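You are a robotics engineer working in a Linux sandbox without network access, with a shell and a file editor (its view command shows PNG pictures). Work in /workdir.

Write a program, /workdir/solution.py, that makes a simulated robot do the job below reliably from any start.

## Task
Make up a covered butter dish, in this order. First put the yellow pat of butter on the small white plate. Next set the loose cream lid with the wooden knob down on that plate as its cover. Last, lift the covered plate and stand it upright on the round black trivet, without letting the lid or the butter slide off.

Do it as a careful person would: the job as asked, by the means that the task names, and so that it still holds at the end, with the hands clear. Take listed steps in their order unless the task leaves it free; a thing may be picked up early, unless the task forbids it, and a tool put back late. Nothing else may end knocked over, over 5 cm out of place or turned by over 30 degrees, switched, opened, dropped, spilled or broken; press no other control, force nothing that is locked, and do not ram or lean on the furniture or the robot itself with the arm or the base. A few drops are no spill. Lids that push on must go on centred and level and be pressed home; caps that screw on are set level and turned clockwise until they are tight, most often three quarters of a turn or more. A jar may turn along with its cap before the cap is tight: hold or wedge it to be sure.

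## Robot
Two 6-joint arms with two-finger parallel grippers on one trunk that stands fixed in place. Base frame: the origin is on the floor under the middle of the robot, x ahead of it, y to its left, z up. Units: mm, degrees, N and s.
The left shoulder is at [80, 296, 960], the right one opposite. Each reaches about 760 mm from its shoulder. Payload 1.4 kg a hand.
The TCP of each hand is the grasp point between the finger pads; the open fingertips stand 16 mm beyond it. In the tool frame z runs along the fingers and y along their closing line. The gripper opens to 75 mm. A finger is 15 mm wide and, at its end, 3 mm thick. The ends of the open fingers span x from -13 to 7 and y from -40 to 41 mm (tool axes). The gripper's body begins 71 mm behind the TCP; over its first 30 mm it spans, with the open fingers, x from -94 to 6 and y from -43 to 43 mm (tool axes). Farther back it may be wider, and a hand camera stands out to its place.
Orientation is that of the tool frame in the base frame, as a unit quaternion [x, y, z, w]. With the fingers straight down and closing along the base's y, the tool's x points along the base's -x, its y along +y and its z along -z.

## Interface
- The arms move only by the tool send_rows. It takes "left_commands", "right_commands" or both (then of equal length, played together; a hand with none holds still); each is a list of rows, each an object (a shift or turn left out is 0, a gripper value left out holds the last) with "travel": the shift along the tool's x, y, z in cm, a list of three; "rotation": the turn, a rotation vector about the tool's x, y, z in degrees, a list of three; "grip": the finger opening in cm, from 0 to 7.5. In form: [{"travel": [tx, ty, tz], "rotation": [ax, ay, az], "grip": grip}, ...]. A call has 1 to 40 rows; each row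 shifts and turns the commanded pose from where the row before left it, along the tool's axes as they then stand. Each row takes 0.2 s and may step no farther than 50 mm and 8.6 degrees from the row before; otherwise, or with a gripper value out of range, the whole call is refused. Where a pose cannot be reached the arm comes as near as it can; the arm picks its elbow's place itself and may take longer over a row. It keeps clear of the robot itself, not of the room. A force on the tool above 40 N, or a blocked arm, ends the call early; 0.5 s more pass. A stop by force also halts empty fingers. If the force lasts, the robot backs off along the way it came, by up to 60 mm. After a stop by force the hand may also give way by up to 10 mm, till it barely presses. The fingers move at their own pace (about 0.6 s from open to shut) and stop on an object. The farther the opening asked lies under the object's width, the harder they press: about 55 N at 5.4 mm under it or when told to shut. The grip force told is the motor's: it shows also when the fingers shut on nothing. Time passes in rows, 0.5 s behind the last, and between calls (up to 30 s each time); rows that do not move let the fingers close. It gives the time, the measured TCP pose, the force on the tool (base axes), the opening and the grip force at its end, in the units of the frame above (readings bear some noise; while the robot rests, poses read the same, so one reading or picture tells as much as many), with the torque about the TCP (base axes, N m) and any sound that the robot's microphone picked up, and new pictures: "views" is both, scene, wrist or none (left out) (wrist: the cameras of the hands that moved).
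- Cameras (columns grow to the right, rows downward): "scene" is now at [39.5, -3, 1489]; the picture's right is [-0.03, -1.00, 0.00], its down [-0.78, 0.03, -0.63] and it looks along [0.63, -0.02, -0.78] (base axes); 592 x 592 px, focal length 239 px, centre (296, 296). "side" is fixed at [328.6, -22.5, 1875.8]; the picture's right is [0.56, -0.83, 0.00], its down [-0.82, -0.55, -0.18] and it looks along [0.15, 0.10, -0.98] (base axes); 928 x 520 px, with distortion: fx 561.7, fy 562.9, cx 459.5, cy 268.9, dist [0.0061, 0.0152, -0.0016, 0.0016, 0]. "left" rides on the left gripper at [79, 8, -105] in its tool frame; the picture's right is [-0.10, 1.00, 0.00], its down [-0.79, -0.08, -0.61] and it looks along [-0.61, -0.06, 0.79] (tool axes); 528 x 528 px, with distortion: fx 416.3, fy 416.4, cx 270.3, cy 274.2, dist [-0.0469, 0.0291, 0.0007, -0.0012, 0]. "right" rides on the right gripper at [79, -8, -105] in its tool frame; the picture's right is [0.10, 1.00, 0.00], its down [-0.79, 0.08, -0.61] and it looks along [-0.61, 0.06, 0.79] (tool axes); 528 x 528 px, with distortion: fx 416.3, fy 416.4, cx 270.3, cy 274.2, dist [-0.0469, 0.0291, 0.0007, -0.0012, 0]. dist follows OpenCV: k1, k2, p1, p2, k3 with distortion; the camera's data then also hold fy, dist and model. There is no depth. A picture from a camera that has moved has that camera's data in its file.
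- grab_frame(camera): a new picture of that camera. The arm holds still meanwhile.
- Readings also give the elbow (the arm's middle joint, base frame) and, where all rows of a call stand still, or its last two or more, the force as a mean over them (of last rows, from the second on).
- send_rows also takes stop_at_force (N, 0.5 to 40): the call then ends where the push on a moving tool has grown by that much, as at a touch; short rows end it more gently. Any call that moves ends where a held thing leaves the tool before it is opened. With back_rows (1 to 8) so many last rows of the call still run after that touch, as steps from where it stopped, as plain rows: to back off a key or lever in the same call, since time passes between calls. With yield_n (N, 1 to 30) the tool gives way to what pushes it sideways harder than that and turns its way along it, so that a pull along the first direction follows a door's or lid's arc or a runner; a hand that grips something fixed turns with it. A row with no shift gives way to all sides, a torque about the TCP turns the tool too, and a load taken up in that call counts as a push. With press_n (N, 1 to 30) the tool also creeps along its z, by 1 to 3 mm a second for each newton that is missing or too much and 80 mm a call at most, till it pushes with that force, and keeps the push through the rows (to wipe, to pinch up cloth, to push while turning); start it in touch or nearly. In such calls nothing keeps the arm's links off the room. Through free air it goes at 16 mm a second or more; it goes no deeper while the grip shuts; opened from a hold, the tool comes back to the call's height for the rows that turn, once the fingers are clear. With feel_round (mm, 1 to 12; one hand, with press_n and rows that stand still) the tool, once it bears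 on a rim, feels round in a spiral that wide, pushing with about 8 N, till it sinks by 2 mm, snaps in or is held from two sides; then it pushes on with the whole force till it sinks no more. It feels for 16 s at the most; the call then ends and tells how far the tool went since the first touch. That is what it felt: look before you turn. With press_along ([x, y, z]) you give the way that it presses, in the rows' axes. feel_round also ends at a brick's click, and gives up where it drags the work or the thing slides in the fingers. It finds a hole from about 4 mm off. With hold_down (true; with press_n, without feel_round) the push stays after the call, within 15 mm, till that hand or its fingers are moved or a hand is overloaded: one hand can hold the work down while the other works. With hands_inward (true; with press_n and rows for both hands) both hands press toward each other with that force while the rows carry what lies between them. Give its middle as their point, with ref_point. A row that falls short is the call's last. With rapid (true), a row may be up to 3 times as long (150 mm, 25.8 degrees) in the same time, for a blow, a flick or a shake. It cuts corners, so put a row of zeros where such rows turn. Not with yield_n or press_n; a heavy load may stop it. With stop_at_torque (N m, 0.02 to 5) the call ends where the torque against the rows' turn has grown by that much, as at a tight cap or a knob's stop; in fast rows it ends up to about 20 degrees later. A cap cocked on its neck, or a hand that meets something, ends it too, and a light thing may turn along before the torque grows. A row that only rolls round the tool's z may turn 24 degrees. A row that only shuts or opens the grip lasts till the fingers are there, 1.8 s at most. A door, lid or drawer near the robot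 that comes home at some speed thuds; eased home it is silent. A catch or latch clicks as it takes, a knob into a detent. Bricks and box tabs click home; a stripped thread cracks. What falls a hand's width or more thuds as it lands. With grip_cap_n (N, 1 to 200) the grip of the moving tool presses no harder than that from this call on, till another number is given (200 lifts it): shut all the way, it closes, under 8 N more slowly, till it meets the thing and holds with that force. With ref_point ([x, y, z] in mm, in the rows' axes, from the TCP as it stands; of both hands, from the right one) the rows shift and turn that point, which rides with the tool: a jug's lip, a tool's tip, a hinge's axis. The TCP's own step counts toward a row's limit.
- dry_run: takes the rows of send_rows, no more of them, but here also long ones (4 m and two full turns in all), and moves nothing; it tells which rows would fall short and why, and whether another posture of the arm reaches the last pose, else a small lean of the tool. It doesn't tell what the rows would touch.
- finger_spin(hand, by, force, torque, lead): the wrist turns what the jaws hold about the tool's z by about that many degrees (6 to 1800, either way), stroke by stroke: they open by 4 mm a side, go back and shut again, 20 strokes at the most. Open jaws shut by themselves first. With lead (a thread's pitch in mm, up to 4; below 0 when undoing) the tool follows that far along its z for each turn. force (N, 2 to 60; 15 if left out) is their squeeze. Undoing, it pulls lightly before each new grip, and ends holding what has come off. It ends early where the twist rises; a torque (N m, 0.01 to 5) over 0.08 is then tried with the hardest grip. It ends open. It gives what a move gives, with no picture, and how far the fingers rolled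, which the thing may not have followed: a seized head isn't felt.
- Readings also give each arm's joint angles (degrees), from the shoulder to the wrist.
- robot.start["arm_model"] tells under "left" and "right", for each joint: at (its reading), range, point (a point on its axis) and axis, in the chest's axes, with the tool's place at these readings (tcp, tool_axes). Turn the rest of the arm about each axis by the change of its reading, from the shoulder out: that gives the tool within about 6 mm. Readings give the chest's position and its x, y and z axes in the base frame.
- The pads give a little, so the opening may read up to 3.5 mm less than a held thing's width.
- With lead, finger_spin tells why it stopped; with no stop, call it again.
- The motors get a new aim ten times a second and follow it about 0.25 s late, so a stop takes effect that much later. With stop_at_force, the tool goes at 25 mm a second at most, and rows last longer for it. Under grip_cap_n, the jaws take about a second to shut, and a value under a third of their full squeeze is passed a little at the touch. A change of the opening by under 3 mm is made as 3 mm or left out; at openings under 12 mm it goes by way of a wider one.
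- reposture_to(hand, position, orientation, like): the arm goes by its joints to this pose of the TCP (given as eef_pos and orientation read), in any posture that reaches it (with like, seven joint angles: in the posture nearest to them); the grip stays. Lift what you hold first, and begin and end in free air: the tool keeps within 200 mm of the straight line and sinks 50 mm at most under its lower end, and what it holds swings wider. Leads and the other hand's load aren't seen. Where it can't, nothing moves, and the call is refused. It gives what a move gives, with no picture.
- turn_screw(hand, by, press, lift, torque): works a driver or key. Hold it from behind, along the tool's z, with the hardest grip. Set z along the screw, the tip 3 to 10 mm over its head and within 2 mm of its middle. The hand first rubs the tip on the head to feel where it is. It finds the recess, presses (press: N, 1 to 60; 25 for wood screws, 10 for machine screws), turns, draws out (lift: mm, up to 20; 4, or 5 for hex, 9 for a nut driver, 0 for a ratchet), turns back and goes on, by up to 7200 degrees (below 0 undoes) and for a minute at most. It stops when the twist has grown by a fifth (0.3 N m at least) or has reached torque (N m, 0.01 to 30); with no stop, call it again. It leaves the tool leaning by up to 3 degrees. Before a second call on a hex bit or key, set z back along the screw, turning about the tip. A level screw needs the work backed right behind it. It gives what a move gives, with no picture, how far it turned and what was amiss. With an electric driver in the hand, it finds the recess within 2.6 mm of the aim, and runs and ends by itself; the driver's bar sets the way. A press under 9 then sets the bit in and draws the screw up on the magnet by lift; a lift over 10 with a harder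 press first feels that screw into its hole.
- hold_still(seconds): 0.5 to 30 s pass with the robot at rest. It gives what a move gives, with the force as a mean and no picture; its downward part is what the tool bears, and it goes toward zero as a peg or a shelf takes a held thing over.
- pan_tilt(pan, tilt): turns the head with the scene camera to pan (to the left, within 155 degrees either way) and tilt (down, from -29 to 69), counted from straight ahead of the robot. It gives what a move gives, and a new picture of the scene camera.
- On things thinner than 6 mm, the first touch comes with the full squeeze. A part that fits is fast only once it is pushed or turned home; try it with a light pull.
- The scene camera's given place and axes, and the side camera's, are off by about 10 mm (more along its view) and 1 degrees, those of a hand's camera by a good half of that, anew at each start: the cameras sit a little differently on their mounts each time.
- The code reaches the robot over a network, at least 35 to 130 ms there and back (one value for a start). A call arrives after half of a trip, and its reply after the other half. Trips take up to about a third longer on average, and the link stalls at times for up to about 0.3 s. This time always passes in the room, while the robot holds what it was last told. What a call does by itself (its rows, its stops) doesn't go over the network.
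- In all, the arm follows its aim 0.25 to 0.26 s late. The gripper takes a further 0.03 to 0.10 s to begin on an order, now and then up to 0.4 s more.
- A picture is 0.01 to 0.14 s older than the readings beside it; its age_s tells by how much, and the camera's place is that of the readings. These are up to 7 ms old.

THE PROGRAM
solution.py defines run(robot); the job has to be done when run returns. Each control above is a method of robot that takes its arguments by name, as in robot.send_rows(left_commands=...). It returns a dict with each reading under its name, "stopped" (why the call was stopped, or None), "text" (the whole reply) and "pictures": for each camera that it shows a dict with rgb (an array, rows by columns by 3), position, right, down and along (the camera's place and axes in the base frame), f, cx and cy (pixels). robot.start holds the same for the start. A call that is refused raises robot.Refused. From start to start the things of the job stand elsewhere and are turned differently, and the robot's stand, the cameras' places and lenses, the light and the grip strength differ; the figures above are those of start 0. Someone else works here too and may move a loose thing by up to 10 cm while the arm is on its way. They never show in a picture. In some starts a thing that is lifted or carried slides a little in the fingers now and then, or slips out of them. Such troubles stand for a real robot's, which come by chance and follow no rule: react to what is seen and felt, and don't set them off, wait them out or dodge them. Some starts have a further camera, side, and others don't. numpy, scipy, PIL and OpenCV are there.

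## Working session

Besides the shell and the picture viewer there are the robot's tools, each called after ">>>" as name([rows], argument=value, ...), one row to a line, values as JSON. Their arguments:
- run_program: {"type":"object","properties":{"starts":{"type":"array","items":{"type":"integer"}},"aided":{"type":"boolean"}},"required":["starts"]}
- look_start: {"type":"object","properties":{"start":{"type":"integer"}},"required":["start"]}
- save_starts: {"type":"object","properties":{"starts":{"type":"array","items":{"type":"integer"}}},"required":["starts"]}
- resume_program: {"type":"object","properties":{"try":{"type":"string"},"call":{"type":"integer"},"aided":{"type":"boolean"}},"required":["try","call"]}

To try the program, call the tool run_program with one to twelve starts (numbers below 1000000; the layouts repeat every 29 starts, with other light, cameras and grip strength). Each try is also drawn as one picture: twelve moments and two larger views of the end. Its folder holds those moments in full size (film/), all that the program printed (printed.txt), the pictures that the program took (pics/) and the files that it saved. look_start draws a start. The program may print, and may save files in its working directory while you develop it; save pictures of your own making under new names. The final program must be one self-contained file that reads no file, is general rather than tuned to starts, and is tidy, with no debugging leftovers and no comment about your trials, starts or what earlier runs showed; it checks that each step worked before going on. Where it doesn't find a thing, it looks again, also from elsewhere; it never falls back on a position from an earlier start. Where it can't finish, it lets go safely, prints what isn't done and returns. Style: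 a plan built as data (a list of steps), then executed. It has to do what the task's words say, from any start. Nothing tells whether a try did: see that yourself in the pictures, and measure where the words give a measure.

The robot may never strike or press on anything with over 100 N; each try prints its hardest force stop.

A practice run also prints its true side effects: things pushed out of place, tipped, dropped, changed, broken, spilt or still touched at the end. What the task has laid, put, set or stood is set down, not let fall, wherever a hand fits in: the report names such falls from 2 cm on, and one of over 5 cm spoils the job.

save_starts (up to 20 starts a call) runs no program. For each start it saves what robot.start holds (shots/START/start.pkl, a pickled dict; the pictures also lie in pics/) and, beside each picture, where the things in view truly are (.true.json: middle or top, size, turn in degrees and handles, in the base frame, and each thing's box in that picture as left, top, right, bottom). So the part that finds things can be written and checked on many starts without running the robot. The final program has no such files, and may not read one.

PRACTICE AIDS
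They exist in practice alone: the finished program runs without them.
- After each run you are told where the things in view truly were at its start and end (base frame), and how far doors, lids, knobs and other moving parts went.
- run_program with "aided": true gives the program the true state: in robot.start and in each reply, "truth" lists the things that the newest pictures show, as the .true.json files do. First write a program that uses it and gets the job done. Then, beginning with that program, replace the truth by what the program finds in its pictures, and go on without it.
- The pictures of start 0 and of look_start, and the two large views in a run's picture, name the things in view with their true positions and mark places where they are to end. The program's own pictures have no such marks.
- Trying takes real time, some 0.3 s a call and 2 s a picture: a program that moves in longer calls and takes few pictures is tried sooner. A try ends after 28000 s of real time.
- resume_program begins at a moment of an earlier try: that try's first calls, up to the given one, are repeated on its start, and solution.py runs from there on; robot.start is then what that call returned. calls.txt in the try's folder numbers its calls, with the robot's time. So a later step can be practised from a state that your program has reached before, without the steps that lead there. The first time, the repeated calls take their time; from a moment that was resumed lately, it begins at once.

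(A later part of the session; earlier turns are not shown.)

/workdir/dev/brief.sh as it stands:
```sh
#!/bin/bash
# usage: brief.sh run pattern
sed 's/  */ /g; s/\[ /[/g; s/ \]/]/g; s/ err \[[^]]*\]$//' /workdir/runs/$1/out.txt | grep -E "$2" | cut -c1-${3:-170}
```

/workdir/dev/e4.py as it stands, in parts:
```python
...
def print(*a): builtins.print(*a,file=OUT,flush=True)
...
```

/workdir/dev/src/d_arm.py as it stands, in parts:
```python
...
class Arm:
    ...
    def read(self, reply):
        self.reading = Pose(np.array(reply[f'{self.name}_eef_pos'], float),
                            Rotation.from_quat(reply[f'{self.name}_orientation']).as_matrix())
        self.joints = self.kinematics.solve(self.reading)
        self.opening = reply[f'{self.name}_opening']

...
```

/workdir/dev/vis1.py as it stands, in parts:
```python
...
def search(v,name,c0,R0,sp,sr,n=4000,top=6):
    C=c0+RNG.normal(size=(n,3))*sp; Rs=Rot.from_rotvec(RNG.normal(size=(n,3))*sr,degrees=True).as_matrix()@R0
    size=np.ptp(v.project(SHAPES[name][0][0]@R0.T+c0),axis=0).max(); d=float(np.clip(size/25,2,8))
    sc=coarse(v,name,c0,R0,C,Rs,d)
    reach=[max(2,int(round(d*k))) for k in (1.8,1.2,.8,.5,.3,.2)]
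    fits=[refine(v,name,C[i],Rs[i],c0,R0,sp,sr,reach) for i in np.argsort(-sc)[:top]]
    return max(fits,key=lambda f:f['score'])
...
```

```bash
cd /workdir/dev; ./brief.sh 021_start7 '==|note plate|note lid|!!|PRINT|grasp|grip \(0' 150 | awk '/HARNESS/{f=1} f' | sed 's/ inn \[[^]]*\]//' | head -110
```

```text
PRINT Setback: HARNESS let go
123 == release []
130 note lid 0.80 [692. -59. 933.1] ASKEW 20.2 -true [8. -8. 0.1]
130 note plate 0.85 [706. -62.8 924.5] ASKEW 20.0 -true [2. -6.8 0.5]
130 == survey []
133 note plate 0.87 [714. -59.4 914.8] ASKEW 19.5 -true [10. -3.4 -9.2]
133 note lid 0.84 [690.2 -55.2 930.8] ASKEW 21.9 -true [6.2 -4.2 -2.2]
133 grasp right [656.8 -118.3 921.9] lean 68 skew 25 m53 clear 10 cpu 0.0
133 == take ['set the plate aside']
133 grasp right [656.8 -118.3 921.9] lean 68 skew 25 m53 clear 10 cpu 0.0
136 note lid 0.81 [689.5 -57.7 931.3] ASKEW 20.1 -true [5.5 -6.7 -1.7]
136 note plate 0.53 [779.1 -69.8 920.6] ASKEW 18.9 -true [75.1 -13.8 -3.4]
136 grasp right [699.5 -90.9 920.2] lean 73 skew -5 m57 clear -1 cpu 0.0
138 note plate 0.69 [696.6 -57.3 924.9] ASKEW 19.5 -true [-7.4 -1.3 0.9]
138 grasp right [640.2 -116.9 931.3] lean 69 skew 25 m59 clear 19 cpu 0.0
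140 note lid 0.79 [690.7 -60.3 932.5] ASKEW 20.2 -true [6.7 -9.3 -0.5]
140 note plate 0.60 [665. -88.1 935.5] ASKEW 17.1 -true [-39. -32.1 11.5]
140 grasp right [586. -111.2 937.9] lean 71 skew -6 m92 clear 19 cpu 0.0
142 note lid 0.75 [690.6 -55.8 930.6] ASKEW 19.7 -true [6.6 -4.8 -2.4]
142 note plate 0.56 [652.7 -69.4 935.5] ASKEW 17.4 -true [-51.3 -13.4 11.5]
142 grasp right [574.4 -94.5 939.9] lean 70 skew -7 m92 clear 24 cpu 0.0
146 note lid 0.74 [690.5 -55.4 931.] ASKEW 20.0 -true [6.5 -4.4 -2.]
146 note plate 0.71 [689.1 -65.6 922.8] ASKEW 16.8 -true [-14.9 -9.6 -1.2]
147 grasp right [619.1 -108. 932.] lean 67 skew 9 m74 clear 22 cpu 0.0
PRINT Setback: cannot bring the fingers round the plate
147 == survey []
150 note plate 0.83 [709.7 -59.4 918.1] ASKEW 18.1 -true [5.7 -3.4 -5.9]
150 note lid 0.84 [690.6 -55.2 930.2] ASKEW 21.8 -true [6.6 -4.2 -2.8]
150 grasp right [652.7 -118. 927.7] lean 67 skew 25 m53 clear 19 cpu 0.0
150 == take ['set the plate aside']
150 grasp right [652.7 -118. 927.7] lean 67 skew 25 m53 clear 19 cpu 0.0
153 note lid 0.83 [688.6 -57.7 932.4] ASKEW 20.0 -true [4.6 -6.7 -0.6]
153 note plate 0.58 [699.6 -63.7 928.5] ASKEW 22.8 -true [-4.4 -7.7 4.5]
153 grasp right [642.6 -123.1 930.7] lean 72 skew 25 m61 clear 14 cpu 0.0
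157 note lid 0.71 [690.2 -57. 931.8] ASKEW 20.6 -true [6.2 -6. -1.2]
157 note plate 0.78 [692.2 -62.1 923.1] ASKEW 16.9 -true [-11.8 -6.1 -0.9]
160 note lid 0.73 [689.2 -57.2 932.4] ASKEW 20.6 -true [5.2 -6.2 -0.6]
160 note plate 0.68 [689.1 -60.4 925.3] ASKEW 18.0 -true [-14.9 -4.4 1.3]
163 note lid 0.70 [689.6 -57.3 932.5] ASKEW 20.6 -true [5.6 -6.3 -0.5]
163 note plate 0.66 [690.2 -59.2 925.8] ASKEW 18.5 -true [-13.8 -3.2 1.8]
167 note lid 0.63 [689.1 -57.8 932.7] ASKEW 20.7 -true [5.1 -6.8 -0.3]
167 note plate 0.60 [687.1 -62.3 927.7] ASKEW 19.8 -true [-16.9 -6.3 3.7]
170 grip (0, 200) 0.0 43.6 t 265.3
PRINT Setback: the fingers missed the plate
171 == release []
175 note lid 0.81 [690.1 -60.4 932.4] ASKEW 20.0 -true [7.1 -9.4 -0.6]
175 note plate 0.67 [691.8 -80.1 925.] ASKEW 18.2 -true [-12.2 -25.1 1.]
175 == survey []
178 note plate 0.83 [708.4 -58.9 918.7] ASKEW 18.2 -true [4.4 -3.9 -5.3]
178 note lid 0.84 [687.7 -55. 931.4] ASKEW 21.1 -true [4.7 -4. -1.6]
178 grasp left [662.3 9.3 919.6] lean 72 skew -28 m33 clear -0 cpu 0.0
178 == take ['set the plate aside']
178 grasp left [662.3 9.3 919.6] lean 72 skew -28 m33 clear -0 cpu 0.0
PRINT Setback: the plate is not where it was
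181 == survey []
184 note plate 0.86 [711. -58.8 916.5] ASKEW 18.5 -true [7. -3.8 -7.5]
184 note lid 0.84 [688.8 -55. 930.4] ASKEW 21.9 -true [5.8 -4. -2.6]
184 grasp right [654. -117.6 925.2] lean 67 skew 25 m53 clear 15 cpu 0.0
184 == take ['set the plate aside']
184 grasp right [654. -117.6 925.2] lean 67 skew 25 m53 clear 15 cpu 0.0
187 note lid 0.81 [688. -57.7 932.2] ASKEW 19.7 -true [5. -6.7 -0.8]
187 note plate 0.67 [669.2 -78.8 934.5] ASKEW 17.7 -true [-34.8 -23.8 10.5]
187 grasp right [590.5 -103.1 935.] lean 73 skew -5 m91 clear 14 cpu 0.0
189 note lid 0.76 [689.7 -56. 930.9] ASKEW 19.4 -true [6.7 -5. -2.1]
189 note plate 0.61 [661. -54.8 932.8] ASKEW 16.6 -true [-43. 0.2 8.8]
189 grasp right [593. -101.2 935.2] lean 71 skew 12 m83 clear 16 cpu 0.0
193 note lid 0.77 [689.6 -58.1 931.7] ASKEW 19.7 -true [6.6 -7.1 -1.3]
193 note plate 0.67 [686.9 -65.3 923.4] ASKEW 15.8 -true [-17.1 -10.3 -0.6]
194 grasp right [617.3 -108.5 931.] lean 68 skew 10 m75 clear 19 cpu 0.0
196 note lid 0.75 [690.1 -59.7 931.8] ASKEW 19.6 -true [7.1 -8.7 -1.2]
196 note plate 0.68 [691.7 -65.7 923.9] ASKEW 16.5 -true [-12.3 -10.7 -0.1]
196 grasp right [621.8 -108.9 930.] lean 69 skew 10 m75 clear 16 cpu 0.0
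199 note lid 0.75 [689.3 -56.4 931.6] ASKEW 19.8 -true [6.3 -5.4 -1.4]
199 note plate 0.76 [686.3 -64.3 923.6] ASKEW 16.0 -true [-17.7 -9.3 -0.4]
202 note lid 0.77 [689. -56.2 931.6] ASKEW 19.9 -true [6. -5.2 -1.4]
202 note plate 0.74 [691.9 -60.9 921.6] ASKEW 15.5 -true [-12.1 -5.9 -2.4]
205 note lid 0.69 [689.6 -56.3 932.] ASKEW 19.9 -true [6.6 -5.3 -1.]
205 note plate 0.69 [692.1 -61.2 919.7] ASKEW 13.6 -true [-11.9 -6.2 -4.3]
209 note lid 0.69 [689.7 -56.3 931.4] ASKEW 19.9 -true [6.7 -5.3 -1.6]
209 note plate 0.72 [713.6 -44.1 913.1] ASKEW 11.8 -true [9.6 10.9 -10.9]
210 grasp right [659.1 -104.8 924.3] lean 65 skew 28 m44 clear 15 cpu 0.0
212 note lid 0.84 [689.9 -60.2 932.6] ASKEW 20.0 -true [6.9 -9.2 -0.4]
212 note plate 0.70 [692.5 -66.7 927.9] ASKEW 18.4 -true [-11.5 -11.7 3.9]
212 grasp right [635.7 -126. 934.4] lean 69 skew 26 m60 clear 22 cpu 0.0
PRINT Setback: cannot bring the fingers round the plate
212 == survey []
215 note plate 0.83 [710.3 -58.5 916.8] ASKEW 18.3 -true [6.3 -3.5 -7.2]
215 note lid 0.84 [686.2 -54.7 932.5] ASKEW 20.9 -true [3.2 -3.7 -0.5]
215 grasp left [663.8 9.4 919.3] lean 71 skew -27 m32 clear 2 cpu 0.0
215 == take ['set the plate aside']
215 grasp left [663.8 9.4 919.3] lean 71 skew -27 m32 clear 2 cpu 0.0
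217 !! [('stopped', 'stopped in row 19 (left hand): the force on the tool passed its limit at 40 N (the readings are from after the stop); the command
PRINT Setback: the left arm was stopped: stopped in row 19 (left hand): the force on the tool passed its limit at 40 N (the readings are from after th
217 == survey []
220 note plate 0.84 [713.4 -58.8 914.2] ASKEW 18.8 -true [9.4 -3.8 -9.8]
220 note lid 0.84 [685.9 -54.6 932.7] ASKEW 20.9 -true [2.9 -3.6 -0.3]
220 grasp right [656.4 -117.7 921.8] lean 68 skew 25 m53 clear 11 cpu 0.0
220 == take ['set the plate aside']
220 grasp right [656.4 -117.7 921.8] lean 68 skew 25 m53 clear 11 cpu 0.0
223 note lid 0.76 [687.7 -57.9 932.1] ASKEW 19.8 -true [4.7 -6.9 -0.9]
223 note plate 0.53 [819.9 -66.3 928.9] ASKEW 14.1 -true [115.9 -11.3 4.9]
223 grasp right [740. -46.5 930.6] lean 72 skew -32 m29 clear -24 cpu 0.0
PRINT Setback: the plate is not where it was
225 == survey []
228 note plate 0.84 [707.5 -58.4 919.3] ASKEW 17.3 -true [3.5 -3.4 -4.7]
228 note lid 0.84 [685.6 -54.7 932.7] ASKEW 20.8 -true [2.6 -3.7 -0.3]
228 grasp left [661.1 9.5 923.] lean 70 skew -27 m32 clear 6 cpu 0.0
228 == take ['set the plate aside']
228 grasp left [661.1 9.5 923.] lean 70 skew -27 m32 clear 6 cpu 0.0
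230 !! [('stopped', 'stopped in row 20 (left hand): the force on the tool passed its limit at 76 N (the readings are from after the stop); the command
```

```bash
cd /workdir/dev; ./brief.sh 021_start12 '==|fit butter|note butter|!!|PRINT|grip \(0|hold|move r' 150 | awk '$1>=20 || /PRINT/' | sed 's/ inn \[[^]]*\]//' | head -64
```

```text
20 move r [556 -187 938] by [7 2 -14] err [1.1 -1.6 1.7] 0.6 F [-1.6 -0.8 0.8] w 69.9 m42
21 move r [559 -187 932] by [2 1 -8] err [0.4 1. -2.] 0.3 F [-8.3 -0.4 -2.4] w 69.9 m42
22 move r [559 -187 932] by [0 -1 2] err [0.7 -0.5 -1.1] 0.3 F [-2.7 0.2 -1.1] w 69.9 m42
23 fit butter 6 0.52 [565.8 -186.5 909.6] tilt 0.3 -true [-7.2 -10.5 -0.4]
23 note butter 0.52 [563.8 -186.9 912.2] 0.3 -true [-9.2 -10.9 2.2]
24 grip (0, 3.5) 36.3 2.9 t 40.2
24 == carry []
25 !! [('stopped', 'stopped in row 6 (right hand): the held thing left the tool; the commanded pose is now the measured one')]
25 move r [559 -187 966] by [0 0 34] err [-0.1 -1. -1.9] 0.4 F [-3.1 0.5 -1.4] w 0.0 m34
PRINT Setback: the right arm was stopped: stopped in row 6 (right hand): the held thing left the tool; the commanded pose is now the measured one
26 == release []
28 move r [542 -188 995] by [-17 5 29] err [0.5 -0.1 -1.7] 0.2 F [6.3 -0.3 -0.3] w 16.0 m33
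29 move r [504 -187 1075] by [-37 10 82] err [-1. 1. 0.6] 0.3 F [-6.6 -0.4 -6.1] w 16.0 m17
30 fit butter 6 0.35 [563.9 -188.9 911.] tilt 0.1 -true [2.9 -10.9 -8.]
30 == survey []
32 move r [238 -461 1030] by [-13 -381 -46] err [-1.6 1.2 2.3] 0.5 F [3. 1. 2.1] w 16.0 m41
33 fit butter 150 0.40 [558.9 -201.3 912.4] tilt 0.1 -true [-2.1 -23.3 -6.6]
33 fit butter 6 0.40 [561.1 -184.8 910.7] tilt 0.0 -true [0.1 -6.8 -8.3]
34 fit butter 150 0.37 [570.2 -191.5 912.6] tilt 0.1 -true [9.2 -13.5 -6.4]
34 fit butter 6 0.37 [567.7 -190.2 914.9] tilt 0.1 -true [6.7 -12.2 -4.1]
35 fit butter 150 0.41 [558.2 -198.5 912.3] tilt 0.0 -true [-2.8 -20.5 -6.7]
35 fit butter 6 0.40 [560.2 -189.4 911.5] tilt 0.0 -true [-0.8 -11.4 -7.5]
37 move r [268 -327 1110] by [14 134 79] err [0.1 -0.7 2.5] 0.5 F [0.5 1.4 -2.3] w 75.0 m38
38 fit butter 150 0.53 [540.4 -199.5 905.6] tilt 0.8 -true [-20.6 -21.5 -13.4]
38 note butter 0.53 [558.9 -189.9 909.8] 0.8 -true [-2.1 -11.9 -9.2]
39 move r [238 -461 1030] by [62 -122 -88] err [-0.7 0.6 2.3] 0.9 F [-3.8 1.1 -5.1] w 75.0 m40
39 == take ['put the butter on the plate']
44 move r [503 -209 1040] by [310 193 7] err [0. -3. 0.] 0.7 F [-9. -0.1 -4.5] w 69.2 m38
45 fit butter 6 0.39 [562.5 -187.8 917.7] tilt 0.7 -true [1.5 -9.8 -1.3]
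45 fit butter 54 0.39 [579.1 -180.2 905.2] tilt 0.2 -true [18.1 -2.2 -13.8]
PRINT Setback: the butter is not where it was
45 == survey []
47 move r [238 -461 1030] by [-31 -362 -10] err [4.1 2.9 -0.3] 0.7 F [2.5 0.1 2.3] w 69.2 m40
48 fit butter 150 0.40 [562.2 -198.5 910.] tilt 0.0 -true [1.2 -20.5 -9.]
48 fit butter 6 0.40 [559.3 -197.1 911.8] tilt 0.0 -true [-1.7 -19.1 -7.2]
48 note butter 0.40 [561.1 -194.1 908.9] 0.1 -true [0.1 -16.1 -10.1]
48 == take ['put the butter on the plate']
53 move r [522 -249 1033] by [298 182 3] err [0.4 -2.3 -1.9] 0.7 F [-1.6 -0. -1.4] w 69.2 m28
54 fit butter 6 0.56 [566.8 -192.3 916.5] tilt 0.5 -true [5.8 -14.3 -2.5]
54 note butter 0.56 [565. -193.1 908.2] 0.5 -true [4. -15.1 -10.8]
55 move r [543 -220 970] by [25 29 -54] err [1.3 1.1 1.2] 0.7 F [-6.2 -0.7 -0.4] w 69.2 m41
56 move r [546 -217 964] by [2 2 -7] err [-0.4 -0.2 -0.5] 0.3 F [-5.7 -0.2 -0.1] w 69.2 m42
57 fit butter 6 0.41 [562.8 -194.5 908.2] tilt 0.4 -true [1.8 -16.5 -10.8]
57 note butter 0.41 [563.9 -193.4 908.7] 0.4 -true [2.9 -15.4 -10.3]
58 move r [549 -209 952] by [5 7 -13] err [-0.5 -0.5 -1.5] 0.4 F [3.7 -0.6 1.6] w 69.2 m45
59 move r [552 -206 946] by [4 3 -4] err [-2.1 -0. -1.2] 0.6 F [-7.9 -0.5 -1.5] w 69.2 m45
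60 move r [552 -206 946] by [2 0 1] err [0.6 -0.5 -0.6] 0.2 F [-2.4 -0.3 -0.5] w 69.2 m45
61 fit butter 6 0.38 [561.1 -194.7 909.3] tilt 0.5 -true [0.1 -16.7 -9.7]
61 fit butter 54 0.44 [556.4 -200.6 914.2] tilt 1.2 -true [-4.6 -22.6 -4.8]
PRINT Setback: the butter is not where it was
61 == survey []
63 move r [553 -207 1004] by [0 0 58] err [1.3 -0.1 0.7] 0.3 F [-9. -0. -4.2] w 69.2 m29
64 move r [238 -461 1030] by [-65 -400 26] err [-0.7 2.9 -0.7] 0.3 F [3. 0.8 2.1] w 69.2 m41
65 fit butter 150 0.40 [566.7 -176.6 908.6] tilt 0.0 -true [5.7 1.4 -10.4]
65 fit butter 6 0.38 [564.4 -194.7 909.3] tilt 0.0 -true [3.4 -16.7 -9.7]
66 fit butter 150 0.37 [570. -197.8 908.8] tilt 0.1 -true [9. -19.8 -10.2]
66 fit butter 6 0.34 [565.4 -195.1 911.4] tilt 0.1 -true [4.4 -17.1 -7.6]
67 fit butter 150 0.40 [566.6 -174.5 908.7] tilt 0.0 -true [5.6 3.5 -10.3]
67 fit butter 6 0.41 [564.6 -192.7 909.2] tilt 0.0 -true [3.6 -14.7 -9.8]
67 note butter 0.41 [564.4 -193.2 908.6] 0.0 -true [3.4 -15.2 -10.4]
67 == take ['put the butter on the plate']
72 move r [526 -249 1033] by [307 177 4] err [-0.9 -2.2 -3.5] 1.1 F [-2.1 0.4 -1.5] w 69.2 m24
73 fit butter 6 0.53 [566.6 -192.1 908.5] tilt 0.4 -true [5.6 -14.1 -10.5]
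73 note butter 0.53 [565.3 -193.1 909.] 0.4 -true [4.3 -15.1 -10.]
```

View /workdir/runs/021_start12/film.png

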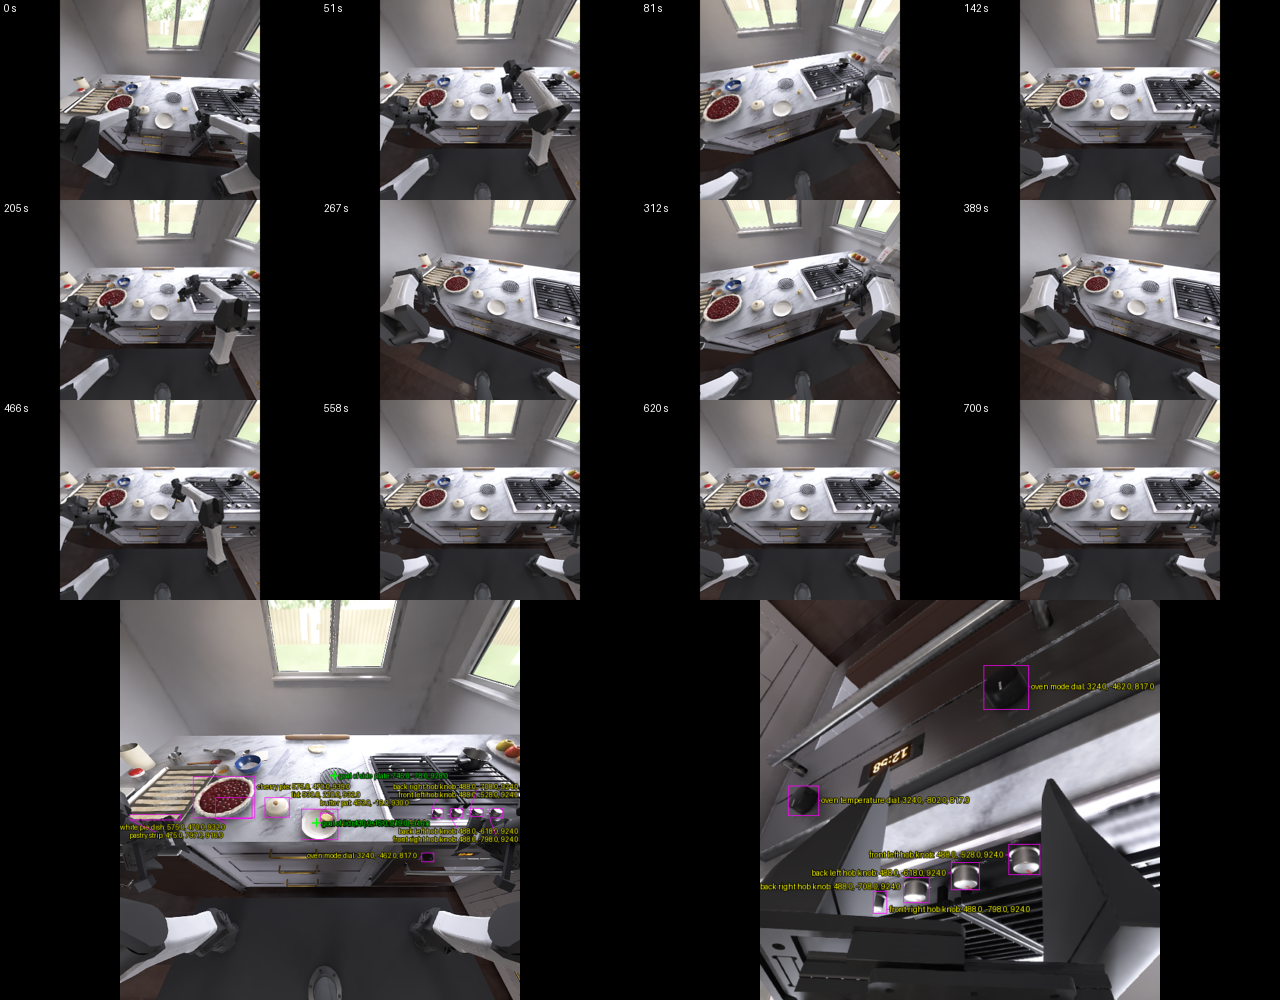

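```bash
cd /workdir/dev; ./brief.sh 021_start12 'fit butter|grasp|move r|grip' 150 | awk '$1<=24' ; echo; ./brief.sh 020_start12 'fit butter|grasp|move r|grip' 150 | awk '$1>=10 && $1<=25'; echo;  ./brief.sh 021_start12 'fit butter|!!|grip \(0|hold' 130 | grep -B2 -A5 'grip (0' | tail -32; echo;  ./brief.sh 021_start1 'fit butter|note butter|PRINT' 130 | awk '/HARNESS/{f=1} f' | head -20
```

```text
3 move r [299 -245 1005] by [0 0 121] err [-0.9 -0.5 0.2] 0.3 F [-3.3 -0.7 -1.9] w 75.0 m21
4 move r [238 -461 1030] by [99 -200 25] err [0.1 -0.5 -0.1] 0.3 F [4.6 1.7 2.9] w 75.0 m43
5 fit butter 576 0.74 [582.6 -191.2 888.6] tilt 1.0 -true [9.6 -15.2 -21.4]
5 grasp right [563.2 -184.6 929.3] lean 30 skew -16 m41 clear 58 cpu 0.0
5 grasp right [563.2 -184.6 929.3] lean 30 skew -16 m41 clear 58 cpu 0.0
6 grip (75,) 75.0 0.1 t 13.4
9 grip (70,) 69.9 0.1 t 21.5
10 move r [508 -182 1040] by [333 201 10] err [-1.2 2.2 -1.5] 0.4 F [-5.8 -1.1 -2.8] w 69.9 m31
11 fit butter 6 0.77 [556.2 -180.2 925.9] tilt 0.9 -true [-16.8 -4.2 15.9]
11 grasp right [560.7 -187.2 931.6] lean 30 skew -12 m42 clear 58 cpu 0.0
12 move r [535 -188 977] by [18 -5 -49] err [0.2 3. 1.6] 0.3 F [-1.7 -0.2 0.5] w 69.9 m42
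13 move r [538 -188 971] by [3 -4 -8] err [-0.2 -0.4 -3.7] 0.4 F [5.7 0.5 3.3] w 69.9 m42
14 fit butter 6 0.64 [565.9 -189.4 907.5] tilt 0.1 -true [-7.1 -13.4 -2.5]
15 move r [545 -188 957] by [8 -3 -14] err [-0.7 0.7 -2.6] 0.8 F [-0.5 0. 1.2] w 69.9 m43
16 move r [548 -188 951] by [4 -2 -3] err [-0.5 -2. -3.5] 0.5 F [-3.4 1.2 -1.] w 69.9 m43
17 move r [548 -188 951] by [1 2 3] err [1.1 -1.9 0.1] 0.6 F [1.9 -0.5 0.3] w 69.9 m43
18 move r [548 -188 951] by [-1 2 0] err [0.8 -0.9 -0.9] 0.4 F [7.8 0.5 2.6] w 69.9 m43
19 fit butter 6 0.58 [564.3 -185. 910.3] tilt 0.3 -true [-8.7 -9. 0.3]
20 move r [556 -187 938] by [7 2 -14] err [1.1 -1.6 1.7] 0.6 F [-1.6 -0.8 0.8] w 69.9 m42
21 move r [559 -187 932] by [2 1 -8] err [0.4 1. -2.] 0.3 F [-8.3 -0.4 -2.4] w 69.9 m42
22 move r [559 -187 932] by [0 -1 2] err [0.7 -0.5 -1.1] 0.3 F [-2.7 0.2 -1.1] w 69.9 m42
23 fit butter 6 0.52 [565.8 -186.5 909.6] tilt 0.3 -true [-7.2 -10.5 -0.4]
24 grip (0, 3.5) 36.3 2.9 t 40.2

10 move r [508 -182 1039] by [333 201 10] err [-0.8 1.5 -0.9] 0.3 F [-7. -1.3 -3.6] w 69.9 m31
11 fit butter 6 0.75 [572.3 -179.9 906.] tilt 0.6 -true [-0.7 -3.9 -4.]
11 grasp right [567.9 -183.8 928.6] lean 30 skew -12 m39 clear 58 cpu 0.0
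12 move r [542 -184 974] by [34 -8 -68] err [-0.4 2.7 0.3] 0.2 F [5. 0.7 2.8] w 69.9 m40
13 move r [545 -184 968] by [4 -3 -6] err [-0.5 -0.3 -0.4] 0.2 F [-0.3 0.6 2.1] w 69.9 m40
14 fit butter 6 0.76 [573.7 -182.8 909.6] tilt 0.2 -true [0.7 -6.8 -0.4]
15 move r [555 -183 953] by [10 0 -13] err [1.3 0.3 -0.3] 0.6 F [-0.3 1. 0.1] w 69.9 m39
16 move r [558 -183 947] by [2 -1 -6] err [0.5 -1.5 -1.7] 0.5 F [3.4 0.9 1.6] w 69.9 m39
17 move r [558 -183 947] by [-1 2 2] err [1.7 -1.1 -3.7] 0.1 F [5.8 -0.4 0.6] w 69.9 m39
18 move r [558 -183 947] by [-2 1 4] err [1.4 -0.1 -1.4] 0.3 F [5.2 0.5 0.8] w 69.9 m39
19 fit butter 6 0.74 [574.2 -180.2 909.6] tilt 0.5 -true [1.2 -4.2 -0.4]
20 move r [567 -181 933] by [7 1 -11] err [-1.2 -0.6 2.2] 0.6 F [-5.2 -1.5 -1.] w 69.9 m38
21 move r [570 -181 927] by [5 0 -8] err [0.7 -0.7 -0.5] 0.2 F [-4.1 -0.3 -0.2] w 69.9 m38
22 fit butter 6 0.70 [575. -180.9 908.1] tilt 0.4 -true [2. -4.9 -1.9]
23 grip (0, 3.5) 42.8 3.9 t 40.3
24 move r [574 -181 960] by [0 0 34] err [0.1 0.4 -2.] 0.2 F [-5.9 -1. -2.1] w 42.6 m27
25 fit butter 1 0.81 [575.3 -180.6 939.5] tilt 1.2 -true [2.3 -4.6 -2.5]

24 grip (0, 3.5) 36.3 2.9 t 40.2
25 !! [('stopped', 'stopped in row 6 (right hand): the held thing left the tool; the commanded pose is now the measured one')]
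30 fit butter 6 0.35 [563.9 -188.9 911.] tilt 0.1 -true [2.9 -10.9 -8.]
33 fit butter 150 0.40 [558.9 -201.3 912.4] tilt 0.1 -true [-2.1 -23.3 -6.6]
33 fit butter 6 0.40 [561.1 -184.8 910.7] tilt 0.0 -true [0.1 -6.8 -8.3]
34 fit butter 150 0.37 [570.2 -191.5 912.6] tilt 0.1 -true [9.2 -13.5 -6.4]
--
197 fit butter 6 0.43 [571.7 -195.3 907.9] tilt 0.4 -true [10.7 -17.3 -11.1]
202 fit butter 6 0.42 [571.8 -194.1 907.] tilt 0.1 -true [10.8 -16.1 -12.]
203 grip (0, 3.5) 41.6 2.6 t 418.9
204 !! [('stopped', 'stopped in row 6 (right hand): the held thing left the tool; the commanded pose is now the measured one')]
209 fit butter 6 0.44 [572.1 -192.9 905.7] tilt 0.5 -true [6.1 -23.9 -5.3]
212 fit butter 150 0.65 [570.1 -176.3 908.8] tilt 0.1 -true [4.1 -7.3 -2.2]
218 fit butter 6 0.42 [574.7 -177.8 911.3] tilt 0.0 -true [8.7 -8.8 0.3]
221 fit butter 6 0.38 [572.5 -176.8 908.9] tilt 0.2 -true [6.5 -7.8 -2.1]
224 fit butter 6 0.56 [574.2 -177.9 906.8] tilt 0.5 -true [8.2 -8.9 -4.2]
228 fit butter 6 0.49 [575.5 -179.8 904.9] tilt 0.9 -true [9.5 -10.8 -6.1]
231 grip (0, 3.5) 39.9 2.4 t 475.2
233 fit butter 1 0.65 [575.8 -176.6 943.4] tilt 2.9 -true [9.8 -6.6 -2.6]
234 hold [6.8 1.6 18.3] up [-33.8 -2.5 -46.2] at [576. -177. 943.4] tilt 2.9 (None) -true [10. -7. -2.6] True
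235 !! [('stopped', 'stopped in row 18 (right hand): the held thing left the tool; the commanded pose is now the measured one')]
240 fit butter 6 0.48 [518.7 -90.3 910.2] tilt 0.2 -true [14.7 -7.3 -0.8]
243 fit butter 150 0.63 [505.1 -88.4 908.1] tilt 0.1 -true [1.1 -5.4 -2.9]
--
255 fit butter 6 0.44 [511.5 -87.2 906.7] tilt 0.7 -true [7.5 -4.2 -4.3]
259 fit butter 6 0.51 [513. -85.6 905.3] tilt 0.6 -true [9. -2.6 -5.7]
260 grip (0, 3.5) 39.7 2.2 t 531.4
262 fit butter 1 0.54 [513.7 -85.8 946.6] tilt 4.0 -true [8.7 -2.8 -2.4]
263 fit butter 1 0.37 COLOUR [-138 11 4 1] [508.4 -88.9 945.7] tilt 3.4 -true [3.4 -5.9 -3.3]
263 hold [0.1 0.2 18.6] up [-27.9 -1.1 -50.] at [513.9 -86. 946.6] tilt 4.0 (None) -true [8.9 -3. -2.4] True
270 fit butter 6 0.45 [459.4 -15. 913.8] tilt 0.3 -true [8.4 -1. -5.2]
270 fit butter 6 0.50 [458.6 -16.4 914.9] tilt 4.1 -true [7.6 -2.4 -4.1]

PRINT Setback: HARNESS let go
35 fit butter 6 0.25 [495.8 -109.9 910.4] tilt 0.2 -true [0.8 8.1 -7.6]
35 fit butter 6 0.46 [489.1 -107.5 923.1] tilt 20.7 -true [-5.9 10.5 5.1]
38 fit butter 150 0.62 [498.6 -114.2 910.4] tilt 0.2 -true [3.6 3.8 -7.6]
38 note butter 0.62 [495.4 -106. 910.4] inn [6.2 -17. -0.7] 0.3 -true [0.4 12. -7.6]
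44 fit butter 6 0.32 [493.7 -105.3 907.3] tilt 0.1 -true [-1.3 12.7 -10.7]
44 fit butter 6 0.60 [483.3 -102.6 924.2] tilt 26.1 -true [-11.7 15.4 6.2]
44 fit butter 54 0.33 [499.6 -106.8 907.2] tilt 0.4 -true [4.6 11.2 -10.8]
44 fit butter 6 0.59 [484. -102.6 923.5] tilt 27.0 -true [-11. 15.4 5.5]
PRINT Setback: the butter is not where it was
47 fit butter 150 0.62 [496.2 -106.6 910.] tilt 0.2 -true [1.2 11.4 -8.]
47 note butter 0.62 [495.8 -106.4 910.5] inn [0.7 -0.3 -0.6] 0.2 -true [0.8 11.6 -7.5]
53 fit butter 6 0.29 [503.2 -104. 925.5] tilt 0.7 -true [8.2 14. 7.5]
53 fit butter 6 0.59 [517.2 -107.9 924.9] tilt 26.2 -true [22.2 10.1 6.9]
53 fit butter 54 0.33 [580.7 -135. 894.1] tilt 1.5 -true [85.7 -17. -23.9]
PRINT Setback: the butter is not where it was
56 fit butter 150 0.62 [496.5 -107.2 908.8] tilt 0.2 -true [1.5 10.8 -9.2]
56 note butter 0.62 [495.9 -107.6 909.4] inn [-0.2 -0. 0.2] 0.2 -true [0.9 10.4 -8.6]
62 fit butter 6 0.31 [496.1 -98.1 909.2] tilt 0.4 -true [1.1 19.9 -8.8]
62 fit butter 6 0.63 [481. -97.8 925.7] tilt 28.6 -true [-14. 20.2 7.7]
```

```bash
cd /workdir/dev; cat > bg.py <<'E'
import re,sys,glob,numpy as np
def vec(s): return np.array([float(x) for x in s.split()])
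for pre in sys.argv[1:]:
  for d in sorted(glob.glob(f'/workdir/runs/{pre}*')):
    try: L=open(d+'/out.txt').read().splitlines()
    except: continue
    fits=[];lean=None;op=None;hold=None;sc=None;stage=0;note=None
    for l in L:
        if '== take' in l and stage==0: stage=1
        if stage==1:
            m=re.search(r'note butter (\S+) .*inn \[([^\]]*)\].*-true \[([^\]]*)\]',l)
            if m: fits.append(f'{m[1]}/{vec(m[2])[2]:+.0f}'); note=vec(m[3])
            m=re.search(r'grasp .* lean (\d+)',l)
            if m: lean=int(m[1])
            m=re.search(r'grip \(0, 3.5\) (\S+)',l)
            if m: op=float(m[1]); stage=2
        elif stage==2:
            m=re.search(r'fit butter 1 (\S+)',l)
            if m and not sc: sc=m[1]
            m=re.search(r'hold \[([^\]]*)\] up \[([^\]]*)\]',l)
            if m:
                p,u=vec(m[1]),vec(m[2])/57.3; pad=np.array([-1,0,7])-p; h=pad@u; f=np.cross(u,[0,1,0]); hold=f'pad height {h:.0f} along {pad@f:+.0f}'; break
            if 'PRINT' in l: hold='LOST'; break
    print(d.split('/')[-1],'lean',lean,' '.join(fits),'| open',op,sc,hold)
E
python bg.py 015 016 017 020 021
```

```text
015_start15 lean 45 0.76/-6 0.77/-0 0.72/+1 0.67/+0 | open 37.0 0.77 pad height 16 along -2
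015_start2 lean 48 0.72/+13 0.75/+0 0.72/+1 0.67/-1 | open 36.9 0.71 pad height 16 along -2
015_start5 lean 48 0.69/+6 0.72/-0 0.73/+0 0.66/+1 | open 37.8 0.78 pad height 15 along -1
015_start8 lean 20 0.68/-4 0.65/-1 0.63/+0 0.63/-1 | open 42.7 0.77 pad height 12 along +2
016_start30 lean 25 0.59/+6 0.58/+2 0.59/-1 0.57/+0 | open 42.8 0.76 pad height 17 along +2
016_start32 lean 35 0.78/+2 0.73/-0 0.67/+0 0.60/+1 | open 36.9 0.73 pad height 13 along +1
016_start33 lean 45 0.66/-11 0.77/+1 0.64/+1 0.62/+2 | open 43.5 0.77 pad height 9 along -3
016_start34 lean 48 0.78/+2 0.76/-0 0.72/+0 0.68/-0 | open 36.8 0.77 pad height 17 along -3
016_start35 lean 25 0.79/-6 0.76/+2 0.74/+1 0.73/+0 | open 37.7 0.79 pad height 12 along +1
016_start36 lean 35 0.68/-1 0.68/+0 0.66/+0 0.64/+0 | open 44.1 0.69 pad height 13 along +3
016_start39 lean 45 0.72/-7 0.74/+1 0.72/+0 0.70/+1 | open 36.3 0.77 pad height 13 along -0
016_start43 lean 48 0.69/+3 0.68/+1 0.67/+1 0.65/+1 | open 36.3 0.66 pad height 18 along +4
016_start46 lean 40 0.78/-0 0.69/-1 0.68/-0 0.65/+1 | open 37.7 0.66 pad height 13 along -1
016_start48 lean 25 0.68/-2 0.60/-1 0.58/-0 0.54/-0 | open 42.6 0.69 pad height 14 along +0
017_start29 lean 25 0.69/-13 0.82/+3 0.81/+2 0.79/+1 | open 36.9 0.80 pad height 12 along +0
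017_start31 lean 45 0.72/+14 0.70/-0 0.66/-0 0.64/+0 | open 37.0 0.70 pad height 14 along -2
017_start37 lean 20 0.71/-1 0.69/+0 0.68/+0 0.68/+0 | open 42.9 0.75 pad height 13 along +0
017_start38 lean 35 0.72/-9 0.76/+1 0.72/+1 0.66/+0 | open 36.9 0.70 pad height 12 along +0
017_start40 lean 20 0.81/+0 0.78/-1 0.75/+1 0.71/-0 | open 36.9 0.77 pad height 13 along +1
017_start41 lean 30 0.69/-4 0.60/+2 0.57/+1 0.69/+0 | open 42.7 0.59 pad height 15 along -0
017_start42 lean 35 0.75/-6 0.74/+2 0.74/+2 0.72/+1 | open 37.8 0.82 pad height 13 along -3
017_start44 lean 45 0.72/-6 0.74/+0 0.74/+1 0.60/+0 | open 36.9 0.65 pad height 15 along -1
017_start45 lean 45 0.80/-25 0.65/+6 0.72/+2 0.69/+1 | open 43.0 0.64 pad height 12 along -6
017_start47 lean 45 0.74/-4 0.72/+2 0.69/+1 0.61/+1 | open 42.5 0.58 pad height 14 along -2
020_start1 lean 25 0.63/+7 0.56/-1 0.54/-3 0.58/-2 | open 42.8 0.78 pad height 13 along -1
020_start11 lean 20 0.80/-4 0.75/-1 0.74/+0 0.72/-0 | open 37.2 0.78 pad height 12 along +1
020_start12 lean 30 0.75/-3 0.76/+1 0.74/+1 0.70/+0 | open 42.8 0.81 pad height 13 along -3
020_start13 lean 35 0.77/-7 0.76/+2 0.76/+1 0.73/+2 | open 38.2 0.82 pad height 12 along +0
020_start26 lean 45 0.72/-2 0.66/+2 0.67/-1 0.64/+1 | open 37.8 0.77 pad height 11 along -1
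020_start3 lean 35 0.74/-0 0.73/-0 0.72/-0 0.59/+0 | open 37.0 0.78 pad height 14 along -0
020_start6 lean 25 0.80/-6 0.75/+1 0.75/+1 0.74/+1 | open 37.1 0.81 pad height 11 along -1
020_start8 lean 20 0.67/-5 0.66/+0 0.63/-0 0.60/-0 | open 42.7 0.74 pad height 13 along +1
021_start1 lean 25 0.63/+7 0.54/-1 0.61/-4 0.62/-1 | open 41.9 0.73 pad height 13 along +1
021_start11 lean 20 0.80/-5 0.76/-1 0.74/-0 0.72/+0 | open 37.0 0.75 pad height 14 along +2
021_start12 lean 30 0.77/+16 0.64/-5 0.58/-2 0.52/-3 | open 36.3 None LOST
021_start13 lean 35 0.78/-7 0.76/+2 0.74/+1 0.72/+1 | open 37.8 0.81 pad height 13 along -2
021_start3 lean 35 0.71/-0 0.73/-0 0.72/+0 0.72/+0 | open 37.0 0.78 pad height 14 along -3
021_start6 lean 25 0.78/-6 0.76/+0 0.75/+1 0.73/+1 | open 36.8 0.82 pad height 13 along -0
021_start7 lean 35 0.64/+2 0.62/-0 0.64/-1 0.62/-1 | open 45.6 0.66 pad height 16 along +2
021_start8 lean 20 0.66/-5 0.65/-0 0.60/-0 0.60/-0 | open 42.9 0.77 pad height 13 along +0
```

```bash
cd /workdir/dev; ls; wc -l src/*.py; cat build.sh; ls /workdir /workdir/runs | head -80
```

```text
absc.py
base.py
bg.py
bot.py
brief.sh
build.sh
ds.py
e1.py
e2.py
e3.py
e4.py
ed.py
final_018.py
fits.pkl
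fr.npy
fr.py
jumps.py
k1.py
k1a.pkl
k1b.pkl
k1c.pkl
k2.py
k3.py
k3a.txt
k3b.txt
k4.py
kin.py
lag.py
lib.py
mont.py
mount.pkl
near.pkl
off.py
p1.py
p2.py
p3.py
p4.py
p5.py
p6.py
plate.pkl
r0.txt
r1.py
r1.txt
r2.py
r3.py
sd.py
setdrops.py
show.py
sl.py
src
src_009
src_011
src_014
src_016
src_017
src_020
t1.py
t2.py
t3.py
t4.py
t5.py
tints.pkl
toy.py
toys.txt
toys2.txt
u1.py
u2.py
u3.py
u4.py
u5.py
v1.py
vis0.py
vis1.py
w1.py
w2.py
w3.py
w4.py
w5.py
w6.py
x1.py
x10.py
x2.py
x3.py
x3.txt
x4.py
x5.py
x6.py
x7.py
x8.py
x9.py
z1.py
  165 src/a_geo.py
  279 src/b_vision.py
  118 src/c_chart.py
  194 src/d_arm.py
   66 src/e_plan.py
  492 src/f_job.py
  104 src/z_debug.py
 1418 total
#!/bin/bash
cd /workdir/dev/src
if [ "$1" = final ]; then cat [a-y]_*.py > /workdir/solution.py; else cat [a-z]_*.py > /workdir/solution.py; fi
python -m py_compile /workdir/solution.py && rm -rf /workdir/__pycache__; wc -l /workdir/solution.py
/workdir:
dev
pics
runs
sheet.py
shots
solution.py
start0

/workdir/runs:
002_start0
003_start0
004_start0
004_start1
004_start2
004_start4
004_start5
004_start8
005_start1
006_start0
007_start0
008_start0
009_start2
009_start5
009_start8
010_start10
010_start14
010_start17
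010_start2
010_start5
010_start8
011_start10
011_start14
011_start17
011_start2
011_start5
011_start8
012_start0
012_start1
012_start14
012_start17
012_start3
012_start4
012_start6
012_start7
013_start0
013_start11
013_start12
013_start13
013_start14
013_start9
014_start10
014_start15
014_start16
014_start18
014_start19
014_start2
014_start5
014_start8
015_start15
015_start2
015_start5
015_start8
016_start30
016_start32
016_start33
016_start34
016_start35
016_start36
016_start39
016_start43
016_start46
016_start48
017_start29
017_start31
017_start37
017_start38
017_start40
017_start41
017_start42
```

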